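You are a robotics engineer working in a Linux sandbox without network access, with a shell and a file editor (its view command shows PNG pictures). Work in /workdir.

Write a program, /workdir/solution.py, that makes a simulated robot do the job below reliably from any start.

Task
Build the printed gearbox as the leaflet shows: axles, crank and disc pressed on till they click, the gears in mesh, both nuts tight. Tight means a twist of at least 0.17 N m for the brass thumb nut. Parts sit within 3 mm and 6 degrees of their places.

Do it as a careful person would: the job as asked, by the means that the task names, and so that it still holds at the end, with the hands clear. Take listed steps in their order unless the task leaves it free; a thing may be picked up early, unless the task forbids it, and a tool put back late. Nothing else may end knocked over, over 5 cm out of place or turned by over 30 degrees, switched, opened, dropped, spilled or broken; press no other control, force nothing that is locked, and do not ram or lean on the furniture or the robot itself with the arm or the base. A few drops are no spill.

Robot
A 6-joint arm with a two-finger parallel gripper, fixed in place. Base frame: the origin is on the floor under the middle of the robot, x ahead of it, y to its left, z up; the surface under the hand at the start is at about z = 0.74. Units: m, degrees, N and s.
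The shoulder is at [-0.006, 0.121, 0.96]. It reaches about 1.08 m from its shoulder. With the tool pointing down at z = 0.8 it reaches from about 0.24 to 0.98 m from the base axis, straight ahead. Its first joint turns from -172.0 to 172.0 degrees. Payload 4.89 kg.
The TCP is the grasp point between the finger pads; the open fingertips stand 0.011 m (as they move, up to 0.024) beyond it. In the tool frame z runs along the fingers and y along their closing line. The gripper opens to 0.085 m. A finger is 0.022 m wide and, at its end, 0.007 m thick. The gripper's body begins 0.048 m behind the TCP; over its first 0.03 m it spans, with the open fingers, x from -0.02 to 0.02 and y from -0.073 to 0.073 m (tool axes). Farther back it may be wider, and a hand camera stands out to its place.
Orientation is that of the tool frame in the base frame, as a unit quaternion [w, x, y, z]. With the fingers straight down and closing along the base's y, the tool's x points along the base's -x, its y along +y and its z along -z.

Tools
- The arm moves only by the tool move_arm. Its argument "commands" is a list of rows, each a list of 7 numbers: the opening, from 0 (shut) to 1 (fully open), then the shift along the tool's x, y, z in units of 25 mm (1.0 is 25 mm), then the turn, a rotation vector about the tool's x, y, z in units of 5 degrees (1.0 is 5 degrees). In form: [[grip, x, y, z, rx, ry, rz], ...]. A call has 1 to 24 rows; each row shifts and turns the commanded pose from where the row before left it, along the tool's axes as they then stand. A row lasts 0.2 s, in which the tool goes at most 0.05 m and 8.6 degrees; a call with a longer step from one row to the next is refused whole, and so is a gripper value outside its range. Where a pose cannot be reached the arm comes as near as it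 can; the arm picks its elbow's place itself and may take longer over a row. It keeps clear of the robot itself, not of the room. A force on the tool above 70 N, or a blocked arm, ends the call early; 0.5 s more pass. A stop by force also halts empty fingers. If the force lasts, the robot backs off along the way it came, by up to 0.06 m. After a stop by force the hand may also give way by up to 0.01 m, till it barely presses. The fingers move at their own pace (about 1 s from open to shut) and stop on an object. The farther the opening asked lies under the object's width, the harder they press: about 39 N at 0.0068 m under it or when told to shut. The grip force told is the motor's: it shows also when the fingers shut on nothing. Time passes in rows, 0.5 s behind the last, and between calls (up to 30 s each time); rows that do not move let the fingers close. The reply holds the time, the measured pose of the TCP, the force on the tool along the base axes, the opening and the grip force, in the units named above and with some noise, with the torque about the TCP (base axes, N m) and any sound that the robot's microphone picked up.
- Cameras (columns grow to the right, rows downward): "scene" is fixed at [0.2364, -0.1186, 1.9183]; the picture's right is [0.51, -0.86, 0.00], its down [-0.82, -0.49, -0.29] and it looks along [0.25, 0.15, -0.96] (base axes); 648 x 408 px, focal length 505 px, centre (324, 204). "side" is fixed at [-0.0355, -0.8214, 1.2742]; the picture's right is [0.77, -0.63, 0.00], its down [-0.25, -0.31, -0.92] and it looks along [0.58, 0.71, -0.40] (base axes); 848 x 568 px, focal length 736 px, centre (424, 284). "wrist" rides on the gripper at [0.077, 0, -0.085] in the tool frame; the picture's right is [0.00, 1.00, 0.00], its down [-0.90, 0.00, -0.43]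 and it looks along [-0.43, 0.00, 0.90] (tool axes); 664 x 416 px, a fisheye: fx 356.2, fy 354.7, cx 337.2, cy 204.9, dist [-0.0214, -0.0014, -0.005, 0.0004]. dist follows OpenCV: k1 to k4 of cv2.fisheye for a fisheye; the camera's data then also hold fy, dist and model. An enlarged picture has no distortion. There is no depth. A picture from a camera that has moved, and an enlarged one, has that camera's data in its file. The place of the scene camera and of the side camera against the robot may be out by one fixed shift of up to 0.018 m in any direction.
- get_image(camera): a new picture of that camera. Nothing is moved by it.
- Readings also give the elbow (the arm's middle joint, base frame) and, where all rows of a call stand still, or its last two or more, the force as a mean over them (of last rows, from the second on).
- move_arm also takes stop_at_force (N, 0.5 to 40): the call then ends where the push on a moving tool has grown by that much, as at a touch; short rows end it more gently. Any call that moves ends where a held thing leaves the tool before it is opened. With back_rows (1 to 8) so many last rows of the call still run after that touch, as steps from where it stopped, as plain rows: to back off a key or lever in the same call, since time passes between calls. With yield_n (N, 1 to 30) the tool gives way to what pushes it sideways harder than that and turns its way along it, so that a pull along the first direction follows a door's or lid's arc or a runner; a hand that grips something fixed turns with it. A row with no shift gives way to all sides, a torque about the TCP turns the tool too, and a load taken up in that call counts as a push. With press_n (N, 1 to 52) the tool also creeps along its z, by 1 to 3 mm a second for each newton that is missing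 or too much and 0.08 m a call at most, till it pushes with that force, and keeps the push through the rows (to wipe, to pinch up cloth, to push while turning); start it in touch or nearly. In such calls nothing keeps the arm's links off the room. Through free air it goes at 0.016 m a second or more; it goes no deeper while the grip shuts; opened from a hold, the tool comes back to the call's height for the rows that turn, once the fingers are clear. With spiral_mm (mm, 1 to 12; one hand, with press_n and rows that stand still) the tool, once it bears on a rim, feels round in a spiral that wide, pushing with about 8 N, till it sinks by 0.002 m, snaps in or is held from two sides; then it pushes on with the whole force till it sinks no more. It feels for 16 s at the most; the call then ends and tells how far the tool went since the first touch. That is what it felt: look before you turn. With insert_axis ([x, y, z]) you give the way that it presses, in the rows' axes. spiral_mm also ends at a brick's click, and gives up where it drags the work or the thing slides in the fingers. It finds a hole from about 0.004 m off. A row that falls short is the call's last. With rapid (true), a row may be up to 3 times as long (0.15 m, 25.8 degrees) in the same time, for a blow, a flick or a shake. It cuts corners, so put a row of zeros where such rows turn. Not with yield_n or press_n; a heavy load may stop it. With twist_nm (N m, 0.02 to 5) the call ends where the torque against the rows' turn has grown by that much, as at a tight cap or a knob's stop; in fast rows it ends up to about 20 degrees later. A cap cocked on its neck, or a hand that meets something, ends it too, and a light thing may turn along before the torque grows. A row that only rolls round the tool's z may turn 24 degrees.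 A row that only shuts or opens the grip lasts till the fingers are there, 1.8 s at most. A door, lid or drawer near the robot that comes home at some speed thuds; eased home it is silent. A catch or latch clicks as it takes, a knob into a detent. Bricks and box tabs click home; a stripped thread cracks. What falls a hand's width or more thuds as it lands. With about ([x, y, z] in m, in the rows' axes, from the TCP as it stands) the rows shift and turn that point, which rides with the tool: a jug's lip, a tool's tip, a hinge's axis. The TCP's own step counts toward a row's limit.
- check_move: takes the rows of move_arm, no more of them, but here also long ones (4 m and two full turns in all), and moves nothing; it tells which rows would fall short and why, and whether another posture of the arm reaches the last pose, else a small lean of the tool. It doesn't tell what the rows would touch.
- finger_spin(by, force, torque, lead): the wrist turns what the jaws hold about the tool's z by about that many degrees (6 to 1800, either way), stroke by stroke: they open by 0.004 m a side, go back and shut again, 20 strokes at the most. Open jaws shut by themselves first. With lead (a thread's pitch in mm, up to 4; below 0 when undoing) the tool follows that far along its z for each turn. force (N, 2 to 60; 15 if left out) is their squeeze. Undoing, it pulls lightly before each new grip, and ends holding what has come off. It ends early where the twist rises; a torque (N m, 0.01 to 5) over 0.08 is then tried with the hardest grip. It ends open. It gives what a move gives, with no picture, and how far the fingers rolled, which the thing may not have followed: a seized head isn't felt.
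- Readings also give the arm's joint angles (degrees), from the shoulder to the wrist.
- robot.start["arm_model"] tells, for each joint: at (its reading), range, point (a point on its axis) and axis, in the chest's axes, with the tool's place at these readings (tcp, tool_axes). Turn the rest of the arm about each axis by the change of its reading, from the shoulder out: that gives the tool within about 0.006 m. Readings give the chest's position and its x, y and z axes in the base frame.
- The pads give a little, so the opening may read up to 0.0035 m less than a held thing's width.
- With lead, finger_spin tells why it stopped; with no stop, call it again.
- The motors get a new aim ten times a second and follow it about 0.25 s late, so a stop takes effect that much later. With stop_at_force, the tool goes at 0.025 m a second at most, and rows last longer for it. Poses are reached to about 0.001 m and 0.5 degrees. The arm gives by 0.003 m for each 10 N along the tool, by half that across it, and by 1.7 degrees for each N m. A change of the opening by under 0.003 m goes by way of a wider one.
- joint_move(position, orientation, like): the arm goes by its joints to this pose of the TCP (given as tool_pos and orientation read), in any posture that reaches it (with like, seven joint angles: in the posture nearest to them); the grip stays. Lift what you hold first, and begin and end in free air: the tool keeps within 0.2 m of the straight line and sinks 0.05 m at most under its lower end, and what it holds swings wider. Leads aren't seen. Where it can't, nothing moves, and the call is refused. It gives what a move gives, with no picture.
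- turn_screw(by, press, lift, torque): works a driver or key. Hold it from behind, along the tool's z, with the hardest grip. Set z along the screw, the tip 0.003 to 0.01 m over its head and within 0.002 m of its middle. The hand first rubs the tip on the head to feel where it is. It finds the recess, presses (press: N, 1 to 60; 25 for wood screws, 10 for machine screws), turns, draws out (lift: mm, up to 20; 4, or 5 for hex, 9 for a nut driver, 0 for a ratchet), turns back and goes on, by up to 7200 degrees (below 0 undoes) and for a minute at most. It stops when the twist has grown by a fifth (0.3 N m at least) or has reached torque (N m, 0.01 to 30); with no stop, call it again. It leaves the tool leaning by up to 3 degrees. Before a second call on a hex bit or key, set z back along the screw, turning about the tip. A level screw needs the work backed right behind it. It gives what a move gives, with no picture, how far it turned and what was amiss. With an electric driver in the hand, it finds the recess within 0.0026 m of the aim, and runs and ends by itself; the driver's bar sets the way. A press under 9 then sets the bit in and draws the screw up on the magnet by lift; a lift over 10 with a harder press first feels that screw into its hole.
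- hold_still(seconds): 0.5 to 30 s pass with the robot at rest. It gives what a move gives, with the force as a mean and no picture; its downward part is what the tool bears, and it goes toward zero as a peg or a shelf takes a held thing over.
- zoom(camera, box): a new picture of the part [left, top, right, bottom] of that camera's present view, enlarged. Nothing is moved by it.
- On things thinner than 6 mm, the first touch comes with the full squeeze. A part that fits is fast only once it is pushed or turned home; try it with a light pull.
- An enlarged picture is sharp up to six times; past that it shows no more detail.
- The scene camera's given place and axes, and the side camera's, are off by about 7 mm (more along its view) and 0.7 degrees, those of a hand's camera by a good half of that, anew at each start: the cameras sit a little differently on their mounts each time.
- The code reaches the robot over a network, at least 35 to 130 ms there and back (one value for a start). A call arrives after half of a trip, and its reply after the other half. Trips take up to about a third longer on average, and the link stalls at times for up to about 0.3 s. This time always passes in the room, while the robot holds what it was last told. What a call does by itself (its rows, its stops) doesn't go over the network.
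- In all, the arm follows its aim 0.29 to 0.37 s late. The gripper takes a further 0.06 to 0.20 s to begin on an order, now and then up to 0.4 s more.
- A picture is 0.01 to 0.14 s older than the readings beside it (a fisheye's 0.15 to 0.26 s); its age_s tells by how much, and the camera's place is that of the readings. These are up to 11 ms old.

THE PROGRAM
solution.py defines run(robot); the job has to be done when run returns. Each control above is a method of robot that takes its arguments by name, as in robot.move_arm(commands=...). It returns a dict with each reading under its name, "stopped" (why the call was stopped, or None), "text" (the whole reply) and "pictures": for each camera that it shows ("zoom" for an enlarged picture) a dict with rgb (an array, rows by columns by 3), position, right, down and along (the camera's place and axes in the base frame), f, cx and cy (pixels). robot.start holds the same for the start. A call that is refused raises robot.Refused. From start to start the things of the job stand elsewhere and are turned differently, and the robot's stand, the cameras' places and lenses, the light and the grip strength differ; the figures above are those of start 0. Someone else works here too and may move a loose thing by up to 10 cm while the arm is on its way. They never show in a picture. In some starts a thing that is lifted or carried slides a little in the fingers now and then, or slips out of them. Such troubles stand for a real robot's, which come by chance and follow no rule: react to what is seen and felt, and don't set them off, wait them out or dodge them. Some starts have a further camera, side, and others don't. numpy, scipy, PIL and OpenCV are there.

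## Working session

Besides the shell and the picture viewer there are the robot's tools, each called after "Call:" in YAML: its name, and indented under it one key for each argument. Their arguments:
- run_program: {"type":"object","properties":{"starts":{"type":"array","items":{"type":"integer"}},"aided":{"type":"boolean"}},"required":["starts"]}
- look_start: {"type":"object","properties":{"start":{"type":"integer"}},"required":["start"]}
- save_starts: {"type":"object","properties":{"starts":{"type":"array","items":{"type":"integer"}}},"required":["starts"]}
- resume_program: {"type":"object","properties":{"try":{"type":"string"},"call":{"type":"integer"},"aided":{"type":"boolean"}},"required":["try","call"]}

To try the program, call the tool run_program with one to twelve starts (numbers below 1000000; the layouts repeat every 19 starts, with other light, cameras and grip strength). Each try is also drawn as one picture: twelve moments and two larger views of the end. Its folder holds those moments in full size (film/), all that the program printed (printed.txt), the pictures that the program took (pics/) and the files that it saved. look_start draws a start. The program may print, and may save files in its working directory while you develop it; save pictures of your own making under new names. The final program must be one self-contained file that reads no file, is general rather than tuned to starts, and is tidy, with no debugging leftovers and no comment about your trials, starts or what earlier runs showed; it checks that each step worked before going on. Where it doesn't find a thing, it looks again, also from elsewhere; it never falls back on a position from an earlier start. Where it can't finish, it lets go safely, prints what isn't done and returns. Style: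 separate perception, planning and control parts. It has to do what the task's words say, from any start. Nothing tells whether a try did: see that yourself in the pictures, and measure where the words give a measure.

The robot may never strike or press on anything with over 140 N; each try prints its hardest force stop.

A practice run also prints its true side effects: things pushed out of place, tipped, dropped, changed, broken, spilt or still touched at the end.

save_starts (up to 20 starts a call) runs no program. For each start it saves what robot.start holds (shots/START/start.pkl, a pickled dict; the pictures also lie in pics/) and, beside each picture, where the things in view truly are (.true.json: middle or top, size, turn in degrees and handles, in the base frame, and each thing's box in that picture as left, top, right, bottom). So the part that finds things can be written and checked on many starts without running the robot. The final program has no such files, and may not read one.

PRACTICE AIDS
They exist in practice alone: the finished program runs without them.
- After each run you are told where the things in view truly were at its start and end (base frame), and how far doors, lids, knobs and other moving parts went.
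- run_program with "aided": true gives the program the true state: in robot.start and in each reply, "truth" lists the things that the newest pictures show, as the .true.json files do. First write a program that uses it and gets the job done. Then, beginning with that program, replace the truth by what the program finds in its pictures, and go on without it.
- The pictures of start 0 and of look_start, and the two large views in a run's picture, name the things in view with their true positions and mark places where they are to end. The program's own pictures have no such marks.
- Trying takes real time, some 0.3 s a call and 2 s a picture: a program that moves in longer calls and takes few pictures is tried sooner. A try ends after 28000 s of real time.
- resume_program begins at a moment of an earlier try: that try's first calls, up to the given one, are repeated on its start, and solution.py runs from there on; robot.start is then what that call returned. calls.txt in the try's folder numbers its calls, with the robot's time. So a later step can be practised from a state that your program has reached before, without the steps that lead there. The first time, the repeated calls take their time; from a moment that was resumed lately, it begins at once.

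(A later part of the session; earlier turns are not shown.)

Call:
run_program:
  starts: [16,17,18,0,1,2,3,7]
  aided: true

```text
start 16: the program ran to its end; ended at 1951 s after 889 calls; force stops 0; side effects: none; picture: runs/016_start16/film.png
truly, at the start (base frame, m): gearbox base middle [0.47, 0.0, 0.785], turned -41.0 degrees; short spacer middle [0.365, 0.332, 0.744], turned 169.0 degrees; medium spacer middle [0.739, 0.082, 0.749], turned -163.0 degrees; long spacer middle [0.701, 0.175, 0.759], turned -74.0 degrees; medium spacer middle [0.592, 0.432, 0.755], turned 64.0 degrees; short spacer middle [0.877, 0.309, 0.744], turned -178.0 degrees; orange tall pinion middle [0.694, -0.08, 0.773], turned -105.0 degrees; blue double gear middle [0.419, -0.294, 0.749], turned -83.0 degrees; green double gear middle [0.588, -0.381, 0.755], turned -123.0 degrees; red output gear middle [0.825, -0.268, 0.759], turned -46.0 degrees; bridge bar middle [0.678, -0.285, 0.762], turned -90.0 degrees; bridge pillar middle [0.54, 0.181, 0.769], turned -72.0 degrees; bridge pillar middle [0.643, 0.368, 0.769], turned -116.0 degrees; steel axle middle [0.674, 0.397, 0.781], turned -89.0 degrees; steel axle middle [0.675, 0.337, 0.781], turned -89.0 degrees; steel axle middle [0.676, 0.277, 0.781], turned -89.0 degrees
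truly, at the end (base frame, m): gearbox base middle [0.467, 0.001, 0.785], turned -40.0 degrees; short spacer middle [0.452, 0.014, 0.766], turned 119.0 degrees; medium spacer middle [0.482, -0.011, 0.771], turned 156.0 degrees; long spacer middle [0.511, -0.036, 0.775], turned -99.0 degrees; medium spacer middle [0.453, 0.014, 0.798], turned -26.0 degrees; short spacer middle [0.482, -0.011, 0.802], turned 65.0 degrees; orange tall pinion middle [0.422, 0.039, 0.795], turned -167.0 degrees; blue double gear middle [0.452, 0.014, 0.78], turned -39.0 degrees; green double gear middle [0.482, -0.011, 0.789], turned -107.0 degrees; red output gear middle [0.511, -0.036, 0.808], turned -39.0 degrees; bridge bar middle [0.468, 0.002, 0.812], turned -40.0 degrees; bridge pillar middle [0.388, 0.069, 0.785], turned -124.0 degrees; bridge pillar middle [0.547, -0.066, 0.785], turned 176.0 degrees; steel axle middle [0.512, -0.036, 0.783], turned -145.0 degrees; steel axle middle [0.482, -0.011, 0.783], turned -142.0 degrees; steel axle middle [0.452, 0.014, 0.783], turned -144.0 degrees
457 INDUCED DROP green gear row 5 of 18
462 the green gear at x = 19 mm: it slipped out of the fingers
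542 INDUCED DROP output gear row 3 of 18
546 the output gear at x = 58 mm: it slipped out of the fingers
614 INDUCED DROP pillar row 4 of 14
618 the pillar at x = -104 mm: it slipped out of the fingers
699 INDUCED DROP pillar row 3 of 20
703 the pillar at x = 104 mm: it slipped out of the fingers
787 INDUCED DROP medium spacer row 21 of 24
795 the medium spacer at x = -19 mm: it slipped out of the fingers
941 INDUCED DROP short spacer row 20 of 23
949 the short spacer at x = 19 mm: it slipped out of the fingers
1015 INDUCED DROP bridge bar row 4 of 17
1019 the bridge bar at x = 0 mm: it slipped out of the fingers
1140 INDUCED DROP thumb nut row 4 of 15
1144 the thumb nut at x = -104 mm: it slipped out of the fingers
1241 INDUCED DROP thumb nut row 9 of 17
1247 the thumb nut at x = 104 mm: it slipped out of the fingers
1356 INDUCED DROP crank row 8 of 16
1361 the crank at x = -58 mm: it slipped out of the fingers
1641 INDUCED DROP disc row 12 of 14
1647 the disc at x = 58 mm: it slipped out of the fingers
1951 Stopped: time cap
1951 Not done: the disc at x = 58 mm

start 17: the program ran to its end; ended at 838 s after 327 calls; force stops 0; side effects: none; picture: runs/016_start17/film.png
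truly, at the start (base frame, m): gearbox base middle [0.636, 0.017, 0.785], turned 100.0 degrees; short spacer middle [0.869, 0.325, 0.744], turned 170.0 degrees; medium spacer middle [1.011, 0.394, 0.749], turned -148.0 degrees; long spacer middle [0.6, 0.403, 0.753], turned 37.0 degrees; medium spacer middle [0.58, 0.285, 0.749], turned 157.0 degrees; short spacer middle [0.726, 0.266, 0.75], turned -147.0 degrees; orange tall pinion middle [0.52, -0.331, 0.773], turned 124.0 degrees; blue double gear middle [0.764, -0.288, 0.755], turned -96.0 degrees; green double gear middle [0.522, -0.131, 0.749], turned 35.0 degrees; red output gear middle [0.832, 0.051, 0.759], turned -27.0 degrees; bridge bar middle [0.828, -0.285, 0.762], turned -90.0 degrees; bridge pillar middle [0.52, 0.154, 0.763], turned -130.0 degrees; bridge pillar middle [0.937, 0.346, 0.763], turned 80.0 degrees; steel axle middle [0.816, 0.395, 0.781], turned -90.0 degrees; steel axle middle [0.816, 0.335, 0.781], turned -90.0 degrees; steel axle middle [0.816, 0.275, 0.781], turned -90.0 degrees
truly, at the end (base frame, m): gearbox base middle [0.636, 0.017, 0.785], turned 100.0 degrees; short spacer middle [0.869, 0.325, 0.744], turned 170.0 degrees; medium spacer middle [1.011, 0.394, 0.749], turned -148.0 degrees; long spacer middle [0.6, 0.403, 0.753], turned 37.0 degrees; medium spacer middle [0.58, 0.285, 0.749], turned 157.0 degrees; short spacer middle [0.726, 0.266, 0.75], turned -147.0 degrees; orange tall pinion middle [0.52, -0.331, 0.773], turned 124.0 degrees; blue double gear middle [0.764, -0.288, 0.755], turned -96.0 degrees; green double gear middle [0.522, -0.131, 0.749], turned 35.0 degrees; red output gear middle [0.832, 0.051, 0.759], turned -27.0 degrees; bridge bar middle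 [0.828, -0.285, 0.762], turned -90.0 degrees; bridge pillar middle [0.52, 0.154, 0.763], turned -130.0 degrees; bridge pillar middle [0.937, 0.346, 0.763], turned 80.0 degrees; steel axle middle [0.639, -0.002, 0.783], turned 175.0 degrees; steel axle middle [0.588, -0.021, 0.757], turned 113.0 degrees; steel axle middle [0.646, -0.04, 0.783], turned 176.0 degrees
113 INDUCED DROP axle row 12 of 19
119 the axle at x = -58 mm: it slipped out of the fingers
240 INDUCED DROP axle row 16 of 21
247 the axle at x = -19 mm: it slipped out of the fingers
371 the axle at x = 19 mm: the fingers did not shut on it as they should
412 the axle at x = 19 mm: the fingers did not shut on it as they should
453 the axle at x = 19 mm: the fingers did not shut on it as they should
494 the axle at x = 19 mm: the fingers did not shut on it as they should
536 the axle at x = 19 mm: the fingers did not shut on it as they should
576 the axle at x = 19 mm: the fingers did not shut on it as they should
618 the axle at x = 19 mm: the fingers did not shut on it as they should
659 the axle at x = 19 mm: the fingers did not shut on it as they should
702 the axle at x = 19 mm: the fingers did not shut on it as they should
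743 the axle at x = 19 mm: the fingers did not shut on it as they should
785 the axle at x = 19 mm: the fingers did not shut on it as they should
828 the axle at x = 19 mm: the fingers did not shut on it as they should
838 Stopped: the axle at x = 19 mm could not be fitted
838 Not done: the axle at x = 19 mm, the axle at x = 58 mm, the short spacer at x = -19 mm, the medium spacer at x = 19 mm, the long spacer at x = 58 mm, the pinion at x = -58 mm, the blue gear at x = -19 mm, the green gear at x = 19 mm, the output gear at x = 58 mm, the pillar at x = -104 mm, the pillar at x = 104 mm, the medium spacer at x = -19 mm, the short spacer at x = 19 mm, the bridge bar at x = 0 mm, the thumb nut at x = -104 mm, the thumb nut at x = 104 mm, the crank at x = -58 mm, the disc at x = 58 mm

start 18: the program ran to its end; ended at 1349 s after 661 calls; force stops 0; side effects: none; picture: runs/016_start18/film.png
truly, at the start (base frame, m): gearbox base middle [0.541, 0.049, 0.785], turned -167.0 degrees; short spacer middle [0.663, 0.33, 0.75], turned -88.0 degrees; medium spacer middle [0.816, -0.024, 0.749], turned 92.0 degrees; long spacer middle [0.602, 0.175, 0.759], turned -107.0 degrees; medium spacer middle [0.74, 0.242, 0.755], turned -105.0 degrees; short spacer middle [0.536, 0.154, 0.744], turned -21.0 degrees; orange tall pinion middle [0.645, -0.475, 0.773], turned 154.0 degrees; blue double gear middle [0.742, -0.046, 0.749], turned -49.0 degrees; green double gear middle [0.669, -0.179, 0.755], turned -13.0 degrees; red output gear middle [0.514, -0.194, 0.759], turned 153.0 degrees; bridge bar middle [0.778, -0.285, 0.762], turned -90.0 degrees; bridge pillar middle [0.559, 0.327, 0.763], turned -127.0 degrees; bridge pillar middle [0.709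, 0.495, 0.763], turned 3.0 degrees; steel axle middle [0.766, 0.395, 0.781], turned -90.0 degrees; steel axle middle [0.766, 0.335, 0.781], turned -90.0 degrees; steel axle middle [0.766, 0.275, 0.781], turned -90.0 degrees
truly, at the end (base frame, m): gearbox base middle [0.536, 0.048, 0.785], turned -170.0 degrees; short spacer middle [0.517, 0.044, 0.802], turned -92.0 degrees; medium spacer middle [0.556, 0.051, 0.798], turned 118.0 degrees; long spacer middle [0.479, 0.038, 0.775], turned -98.0 degrees; medium spacer middle [0.517, 0.044, 0.771], turned -98.0 degrees; short spacer middle [0.555, 0.051, 0.766], turned 11.0 degrees; orange tall pinion middle [0.594, 0.058, 0.795], turned -176.0 degrees; blue double gear middle [0.556, 0.051, 0.78], turned -2.0 degrees; green double gear middle [0.518, 0.044, 0.789], turned 16.0 degrees; red output gear middle [0.479, 0.037, 0.808], turned -157.0 degrees; bridge bar middle [0.537, 0.047, 0.812], turned 10.0 degrees; bridge pillar middle [0.639, 0.066, 0.785], turned -131.0 degrees; bridge pillar middle [0.434, 0.029, 0.785], turned -17.0 degrees; steel axle middle [0.479, 0.038, 0.783], turned -95.0 degrees; steel axle middle [0.517, 0.044, 0.783], turned -95.0 degrees; steel axle middle [0.555, 0.051, 0.783], turned -95.0 degrees
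752 INDUCED DROP bridge bar row 2 of 22
756 the bridge bar at x = 0 mm: it slipped out of the fingers
855 INDUCED DROP thumb nut row 6 of 10
860 the thumb nut at x = -104 mm: it slipped out of the fingers
1056 INDUCED DROP thumb nut row 17 of 24
1063 the thumb nut at x = 104 mm: it slipped out of the fingers
1349 Stopped: no thumb nut was found
1349 Not done: the thumb nut at x = 104 mm, the crank at x = -58 mm, the disc at x = 58 mm

start 0: the program ran to its end; ended at 1775 s after 918 calls; force stops 0; side effects: none; picture: runs/016_start0/film.png
truly, at the start (base frame, m): gearbox base middle [0.403, -0.026, 0.785], turned 21.0 degrees; short spacer middle [0.369, 0.182, 0.744], turned 33.0 degrees; medium spacer middle [0.342, 0.268, 0.749], turned -43.0 degrees; long spacer middle [0.703, 0.104, 0.753], turned 81.0 degrees; medium spacer middle [0.425, 0.09, 0.749], turned 151.0 degrees; short spacer middle [0.526, 0.104, 0.744], turned -123.0 degrees; orange tall pinion middle [0.689, 0.014, 0.773], turned 88.0 degrees; blue double gear middle [0.674, -0.499, 0.749], turned 120.0 degrees; green double gear middle [0.692, -0.065, 0.749], turned -59.0 degrees; red output gear middle [0.587, -0.27, 0.765], turned -106.0 degrees; bridge bar middle [0.695, -0.274, 0.762], turned -88.0 degrees; bridge pillar middle [0.654, 0.487, 0.763], turned 56.0 degrees; bridge pillar middle [0.57, 0.525, 0.763], turned -86.0 degrees; steel axle middle [0.666, 0.395, 0.781], turned -90.0 degrees; steel axle middle [0.666, 0.335, 0.781], turned -90.0 degrees; steel axle middle [0.666, 0.275, 0.781], turned -90.0 degrees
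truly, at the end (base frame, m): gearbox base middle [0.402, -0.025, 0.785], turned 21.0 degrees; short spacer middle [0.42, -0.018, 0.802], turned -130.0 degrees; medium spacer middle [0.384, -0.032, 0.798], turned -121.0 degrees; long spacer middle [0.456, -0.005, 0.775], turned 102.0 degrees; medium spacer middle [0.42, -0.018, 0.771], turned -177.0 degrees; short spacer middle [0.384, -0.032, 0.766], turned -80.0 degrees; orange tall pinion middle [0.347, -0.046, 0.795], turned -157.0 degrees; blue double gear middle [0.384, -0.033, 0.78], turned 170.0 degrees; green double gear middle [0.42, -0.019, 0.789], turned -9.0 degrees; red output gear middle [0.456, -0.005, 0.808], turned -46.0 degrees; bridge bar middle [0.402, -0.026, 0.812], turned 21.0 degrees; bridge pillar middle [0.499, 0.011, 0.785], turned -113.0 degrees; bridge pillar middle [0.305, -0.063, 0.785], turned -95.0 degrees; steel axle middle [0.457, -0.005, 0.783], turned -85.0 degrees; steel axle middle [0.42, -0.018, 0.783], turned -84.0 degrees; steel axle middle [0.384, -0.032, 0.783], turned -85.0 degrees
366 the long spacer at x = 58 mm: it is no longer where it was
374 the long spacer at x = 58 mm: it is no longer where it was
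628 INDUCED DROP pillar row 4 of 24
632 the pillar at x = -104 mm: it slipped out of the fingers
811 INDUCED DROP pillar row 6 of 16
816 the pillar at x = 104 mm: it slipped out of the fingers
955 INDUCED DROP medium spacer row 12 of 16
961 the medium spacer at x = -19 mm: it slipped out of the fingers
1102 INDUCED DROP short spacer row 11 of 13
1108 the short spacer at x = 19 mm: it slipped out of the fingers
1279 INDUCED DROP bridge bar row 10 of 23
1284 the bridge bar at x = 0 mm: it slipped out of the fingers
1375 the bridge bar at x = 0 mm: it could not be lined up
1384 the bridge bar at x = 0 mm: it could not be lined up
1468 INDUCED DROP thumb nut row 17 of 23
1475 the thumb nut at x = -104 mm: it slipped out of the fingers
1503 the thumb nut at x = -104 mm: the hand was stopped on its way
1532 the thumb nut at x = -104 mm: the hand was stopped on its way
1560 the thumb nut at x = -104 mm: the hand was stopped on its way
1586 the thumb nut at x = -104 mm: the hand was stopped on its way
1612 the thumb nut at x = -104 mm: the hand was stopped on its way
1637 the thumb nut at x = -104 mm: the hand was stopped on its way
1663 the thumb nut at x = -104 mm: the hand was stopped on its way
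1690 the thumb nut at x = -104 mm: the hand was stopped on its way
1715 the thumb nut at x = -104 mm: the hand was stopped on its way
1741 the thumb nut at x = -104 mm: the hand was stopped on its way
1768 the thumb nut at x = -104 mm: the hand was stopped on its way
1775 Stopped: the thumb nut at x = -104 mm could not be fitted
1775 Not done: the thumb nut at x = -104 mm, the thumb nut at x = 104 mm, the crank at x = -58 mm, the disc at x = 58 mm

start 1: the program ran to its end; ended at 1235 s after 625 calls; force stops 0; side effects: none; picture: runs/016_start1/film.png
truly, at the start (base frame, m): gearbox base middle [0.584, 0.17, 0.785], turned -14.0 degrees; short spacer middle [0.756, 0.275, 0.744], turned -75.0 degrees; medium spacer middle [0.643, 0.639, 0.749], turned 138.0 degrees; long spacer middle [0.902, 0.464, 0.753], turned 113.0 degrees; medium spacer middle [0.793, 0.284, 0.749], turned -6.0 degrees; short spacer middle [0.475, 0.469, 0.744], turned -60.0 degrees; orange tall pinion middle [0.659, -0.039, 0.779], turned -105.0 degrees; blue double gear middle [0.927, -0.163, 0.749], turned -10.0 degrees; green double gear middle [0.482, -0.02, 0.749], turned 12.0 degrees; red output gear middle [0.699, -0.194, 0.765], turned -168.0 degrees; bridge bar middle [0.778, -0.135, 0.762], turned -90.0 degrees; bridge pillar middle [0.838, 0.602, 0.763], turned 173.0 degrees; bridge pillar middle [0.604, 0.522, 0.769], turned -150.0 degrees; steel axle middle [0.766, 0.545, 0.781], turned -90.0 degrees; steel axle middle [0.766, 0.485, 0.781], turned -90.0 degrees; steel axle middle [0.766, 0.425, 0.781], turned -90.0 degrees
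truly, at the end (base frame, m): gearbox base middle [0.584, 0.169, 0.785], turned -14.0 degrees; short spacer middle [0.541, 0.204, 0.771], turned -141.0 degrees; medium spacer middle [0.603, 0.164, 0.771], turned 83.0 degrees; long spacer middle [0.64, 0.155, 0.775], turned 119.0 degrees; medium spacer middle [0.746, 0.254, 0.749], turned -136.0 degrees; short spacer middle [0.565, 0.174, 0.766], turned -105.0 degrees; orange tall pinion middle [0.528, 0.184, 0.795], turned 76.0 degrees; blue double gear middle [0.569, 0.173, 0.822], turned -3.0 degrees; green double gear middle [0.482, -0.02, 0.749], turned 12.0 degrees; red output gear middle [0.699, -0.194, 0.765], turned -168.0 degrees; bridge bar middle [0.778, -0.135, 0.762], turned -90.0 degrees; bridge pillar middle [0.838, 0.602, 0.763], turned 173.0 degrees; bridge pillar middle [0.604, 0.523, 0.769], turned -150.0 degrees; steel axle middle [0.603, 0.165, 0.783], turned -134.0 degrees; steel axle middle [0.565, 0.174, 0.783], turned -135.0 degrees; steel axle middle [0.528, 0.184, 0.783], turned -119.0 degrees
125 INDUCED DROP axle row 8 of 15
131 the axle at x = -58 mm: it slipped out of the fingers
328 INDUCED DROP axle row 20 of 24
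335 the axle at x = 58 mm: it slipped out of the fingers
430 INDUCED DROP short spacer row 10 of 13
436 the short spacer at x = -19 mm: it slipped out of the fingers
597 INDUCED DROP medium spacer row 9 of 21
602 the medium spacer at x = 19 mm: it slipped out of the fingers
672 the long spacer at x = 58 mm: the hand was stopped on its way
732 INDUCED DROP long spacer row 2 of 14
736 the long spacer at x = 58 mm: it slipped out of the fingers
813 INDUCED DROP pinion row 7 of 15
818 the pinion at x = -58 mm: it slipped out of the fingers
903 the pinion at x = -58 mm: it is no longer where it was
1044 INDUCED DROP blue gear row 19 of 21
1051 the blue gear at x = -19 mm: it slipped out of the fingers
1235 Stopped: no blue gear was found
1235 Not done: the blue gear at x = -19 mm, the green gear at x = 19 mm, the output gear at x = 58 mm, the pillar at x = -104 mm, the pillar at x = 104 mm, the medium spacer at x = -19 mm, the short spacer at x = 19 mm, the bridge bar at x = 0 mm, the thumb nut at x = -104 mm, the thumb nut at x = 104 mm, the crank at x = -58 mm, the disc at x = 58 mm

start 2: the program ran to its end; ended at 1909 s after 751 calls; force stops 0; side effects: none; picture: runs/016_start2/film.png
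truly, at the start (base frame, m): gearbox base middle [0.544, 0.06, 0.785], turned -1.0 degrees; short spacer middle [0.543, 0.426, 0.744], turned 61.0 degrees; medium spacer middle [0.721, 0.452, 0.755], turned -15.0 degrees; long spacer middle [0.821, 0.023, 0.753], turned 104.0 degrees; medium spacer middle [0.929, 0.437, 0.749], turned 45.0 degrees; short spacer middle [0.637, 0.317, 0.75], turned -82.0 degrees; orange tall pinion middle [0.707, -0.121, 0.779], turned 1.0 degrees; blue double gear middle [0.746, -0.436, 0.749], turned -154.0 degrees; green double gear middle [0.76, -0.019, 0.749], turned -173.0 degrees; red output gear middle [0.528, -0.198, 0.759], turned -104.0 degrees; bridge bar middle [0.778, -0.235, 0.762], turned -90.0 degrees; bridge pillar middle [0.814, 0.11, 0.763], turned 74.0 degrees; bridge pillar middle [0.65, 0.564, 0.763], turned 176.0 degrees; steel axle middle [0.763, 0.435, 0.781], turned -91.0 degrees; steel axle middle [0.762, 0.375, 0.781], turned -91.0 degrees; steel axle middle [0.76, 0.315, 0.781], turned -91.0 degrees
truly, at the end (base frame, m): gearbox base middle [0.543, 0.06, 0.785], turned -1.0 degrees; short spacer middle [0.543, 0.426, 0.744], turned 61.0 degrees; medium spacer middle [0.562, 0.06, 0.771], turned -46.0 degrees; long spacer middle [0.601, 0.059, 0.775], turned 118.0 degrees; medium spacer middle [0.929, 0.437, 0.749], turned 45.0 degrees; short spacer middle [0.523, 0.061, 0.766], turned -94.0 degrees; orange tall pinion middle [0.484, 0.061, 0.795], turned 51.0 degrees; blue double gear middle [0.523, 0.061, 0.78], turned 143.0 degrees; green double gear middle [0.562, 0.06, 0.789], turned -10.0 degrees; red output gear middle [0.601, 0.059, 0.808], turned 56.0 degrees; bridge bar middle [0.778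, -0.235, 0.762], turned -90.0 degrees; bridge pillar middle [0.647, 0.059, 0.785], turned -130.0 degrees; bridge pillar middle [0.438, 0.063, 0.785], turned 145.0 degrees; steel axle middle [0.601, 0.059, 0.783], turned -107.0 degrees; steel axle middle [0.562, 0.06, 0.783], turned -107.0 degrees; steel axle middle [0.523, 0.061, 0.783], turned -107.0 degrees
253 the short spacer at x = -19 mm: it is no longer where it was
259 the short spacer at x = -19 mm: it is no longer where it was
468 INDUCED DROP blue gear row 12 of 23
474 the blue gear at x = -19 mm: it slipped out of the fingers
636 INDUCED DROP green gear row 11 of 13
642 the green gear at x = 19 mm: it slipped out of the fingers
724 INDUCED DROP output gear row 11 of 15
730 the output gear at x = 58 mm: it slipped out of the fingers
828 the output gear at x = 58 mm: the fingers met something
971 INDUCED DROP pillar row 7 of 17
976 the pillar at x = -104 mm: it slipped out of the fingers
1126 the pillar at x = 104 mm: it is no longer where it was
1213 the pillar at x = 104 mm: it is no longer where it was
1370 INDUCED DROP pillar row 6 of 11
1374 the pillar at x = 104 mm: it slipped out of the fingers
1841 the pillar at x = 104 mm: it is no longer where it was
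1909 Stopped: time cap
1909 Not done: the pillar at x = 104 mm, the medium spacer at x = -19 mm, the short spacer at x = 19 mm, the bridge bar at x = 0 mm, the thumb nut at x = -104 mm, the thumb nut at x = 104 mm, the crank at x = -58 mm, the disc at x = 58 mm

start 3: the program ran to its end; ended at 1615 s after 782 calls; force stops 0; side effects: none; picture: runs/016_start3/film.png
truly, at the start (base frame, m): gearbox base middle [0.612, 0.012, 0.785], turned -90.0 degrees; short spacer middle [0.619, 0.507, 0.744], turned 105.0 degrees; medium spacer middle [0.539, 0.096, 0.749], turned -27.0 degrees; long spacer middle [0.597, 0.416, 0.759], turned 74.0 degrees; medium spacer middle [0.516, -0.092, 0.749], turned 41.0 degrees; short spacer middle [0.464, 0.134, 0.744], turned -91.0 degrees; orange tall pinion middle [0.538, 0.003, 0.773], turned -4.0 degrees; blue double gear middle [0.91, -0.263, 0.749], turned -42.0 degrees; green double gear middle [0.715, 0.081, 0.749], turned 34.0 degrees; red output gear middle [0.457, -0.172, 0.759], turned 99.0 degrees; bridge bar middle [0.728, -0.285, 0.762], turned -90.0 degrees; bridge pillar middle [0.774, 0.357, 0.763], turned 120.0 degrees; bridge pillar middle [0.72, 0.239, 0.769], turned 17.0 degrees; steel axle middle [0.693, 0.404, 0.781], turned -91.0 degrees; steel axle middle [0.693, 0.344, 0.781], turned -91.0 degrees; steel axle middle [0.692, 0.284, 0.781], turned -91.0 degrees
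truly, at the end (base frame, m): gearbox base middle [0.611, 0.013, 0.785], turned -90.0 degrees; short spacer middle [0.611, -0.006, 0.802], turned -17.0 degrees; medium spacer middle [0.611, -0.006, 0.771], turned -109.0 degrees; long spacer middle [0.611, -0.045, 0.775], turned -47.0 degrees; medium spacer middle [0.611, 0.032, 0.798], turned -18.0 degrees; short spacer middle [0.611, 0.032, 0.766], turned 174.0 degrees; orange tall pinion middle [0.611, 0.072, 0.795], turned 17.0 degrees; blue double gear middle [0.611, 0.033, 0.78], turned -140.0 degrees; green double gear middle [0.611, -0.006, 0.789], turned -28.0 degrees; red output gear middle [0.611, -0.045, 0.808], turned 51.0 degrees; bridge bar middle [0.611, 0.014, 0.812], turned -90.0 degrees; bridge pillar middle [0.611, -0.09, 0.785], turned 15.0 degrees; bridge pillar middle [0.611, 0.118, 0.785], turned -88.0 degrees; steel axle middle [0.611, -0.045, 0.783], turned 166.0 degrees; steel axle middle [0.611, -0.006, 0.783], turned 164.0 degrees; steel axle middle [0.611, 0.032, 0.783], turned 169.0 degrees
755 INDUCED DROP bridge bar row 4 of 16
759 the bridge bar at x = 0 mm: it slipped out of the fingers
902 INDUCED DROP thumb nut row 7 of 24
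907 the thumb nut at x = 104 mm: it slipped out of the fingers
1000 INDUCED DROP crank row 7 of 18
1005 the crank at x = -58 mm: it slipped out of the fingers
1060 the crank at x = -58 mm: it is no longer where it was
1333 the crank at x = -58 mm: it is no longer where it was
1615 Stopped: no crank was found
1615 Not done: the crank at x = -58 mm, the disc at x = 58 mm

start 7: the program ran to its end; ended at 838 s after 336 calls; force stops 0; side effects: none; picture: runs/016_start7/film.png
truly, at the start (base frame, m): gearbox base middle [0.564, 0.098, 0.785], turned -92.0 degrees; short spacer middle [0.6, 0.402, 0.75], turned 79.0 degrees; medium spacer middle [0.649, 0.137, 0.749], turned -131.0 degrees; long spacer middle [0.756, 0.456, 0.753], turned 92.0 degrees; medium spacer middle [0.682, 0.011, 0.749], turned 77.0 degrees; short spacer middle [0.742, 0.128, 0.744], turned 135.0 degrees; orange tall pinion middle [0.762, -0.168, 0.773], turned 51.0 degrees; blue double gear middle [0.861, -0.143, 0.749], turned -2.0 degrees; green double gear middle [0.458, -0.105, 0.749], turned -6.0 degrees; red output gear middle [0.315, -0.249, 0.759], turned 59.0 degrees; bridge bar middle [0.678, -0.185, 0.762], turned -90.0 degrees; bridge pillar middle [0.777, 0.386, 0.763], turned 8.0 degrees; bridge pillar middle [0.357, 0.374, 0.763], turned 33.0 degrees; steel axle middle [0.666, 0.495, 0.781], turned -90.0 degrees; steel axle middle [0.666, 0.435, 0.781], turned -90.0 degrees; steel axle middle [0.666, 0.375, 0.781], turned -90.0 degrees
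truly, at the end (base frame, m): gearbox base middle [0.564, 0.098, 0.785], turned -92.0 degrees; short spacer middle [0.6, 0.402, 0.75], turned 79.0 degrees; medium spacer middle [0.563, 0.078, 0.771], turned 136.0 degrees; long spacer middle [0.561, 0.04, 0.775], turned -15.0 degrees; medium spacer middle [0.682, 0.011, 0.749], turned 77.0 degrees; short spacer middle [0.564, 0.117, 0.766], turned -143.0 degrees; orange tall pinion middle [0.566, 0.156, 0.795], turned 162.0 degrees; blue double gear middle [0.861, -0.143, 0.749], turned -2.0 degrees; green double gear middle [0.458, -0.105, 0.749], turned -6.0 degrees; red output gear middle [0.315, -0.249, 0.759], turned 59.0 degrees; bridge bar middle [0.678, -0.185, 0.762], turned -90.0 degrees; bridge pillar middle [0.777, 0.386, 0.763], turned 8.0 degrees; bridge pillar middle [0.357, 0.374, 0.763], turned 33.0 degrees; steel axle middle [0.561, 0.039, 0.783], turned 148.0 degrees; steel axle middle [0.563, 0.078, 0.783], turned 145.0 degrees; steel axle middle [0.564, 0.117, 0.783], turned -16.0 degrees
202 the axle at x = 19 mm: it slipped out of the fingers
263 the short spacer at x = -19 mm: it is no longer where it was
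270 the short spacer at x = -19 mm: it is no longer where it was
486 the blue gear at x = -19 mm: there is no way to it
516 the blue gear at x = -19 mm: there is no way to it
545 the blue gear at x = -19 mm: there is no way to it
575 the blue gear at x = -19 mm: there is no way to it
604 the blue gear at x = -19 mm: there is no way to it
634 the blue gear at x = -19 mm: there is no way to it
664 the blue gear at x = -19 mm: there is no way to it
695 the blue gear at x = -19 mm: there is no way to it
726 the blue gear at x = -19 mm: there is no way to it
758 the blue gear at x = -19 mm: there is no way to it
788 the blue gear at x = -19 mm: there is no way to it
820 the blue gear at x = -19 mm: there is no way to it
838 Stopped: the blue gear at x = -19 mm could not be fitted
838 Not done: the blue gear at x = -19 mm, the green gear at x = 19 mm, the output gear at x = 58 mm, the pillar at x = -104 mm, the pillar at x = 104 mm, the medium spacer at x = -19 mm, the short spacer at x = 19 mm, the bridge bar at x = 0 mm, the thumb nut at x = -104 mm, the thumb nut at x = 104 mm, the crank at x = -58 mm, the disc at x = 58 mm
```

```bash
cd /workdir; ls; wc -l src/*
```

```text
cal005.pkl
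cal010.pkl
cfg.py
dev.py
e1.py
e2.py
ed.py
fix010.pkl
lib0.py
mk.py
mkx.py
mont.py
pics
rp.py
runs
shots
show.py
solution.py
src
src_014
start0
sv.py
t1.py
t10.py
t11.py
t12.py
t13.py
t14.py
t15.py
t16.py
t2.py
t20.py
t21.py
t22.py
t23.py
t24.py
t25.py
t26.py
t27.py
t3.py
t30.py
t31.py
t32.py
t33.py
t34.py
t35.py
t4.py
t40.py
t41.py
t42.py
t43.py
t44.py
t45.py
t46.py
t47.py
t5.py
t6.py
t7.py
t8.py
t9.py
tail_dev.py
tail_drop.py
tr.sh
trace.txt
v
vis0.py
x1.py
x1run.py
x2run.py
x3run.py
x4run.py
x5run.py
    24 src/a_head.py
   278 src/b_geom.py
    89 src/b_models.py
   283 src/c_view.py
   348 src/d_find.py
   163 src/e_arm.py
   238 src/e_plan.py
   130 src/f_ctl.py
   165 src/g_scout.py
   330 src/h_build.py
  2048 total
```

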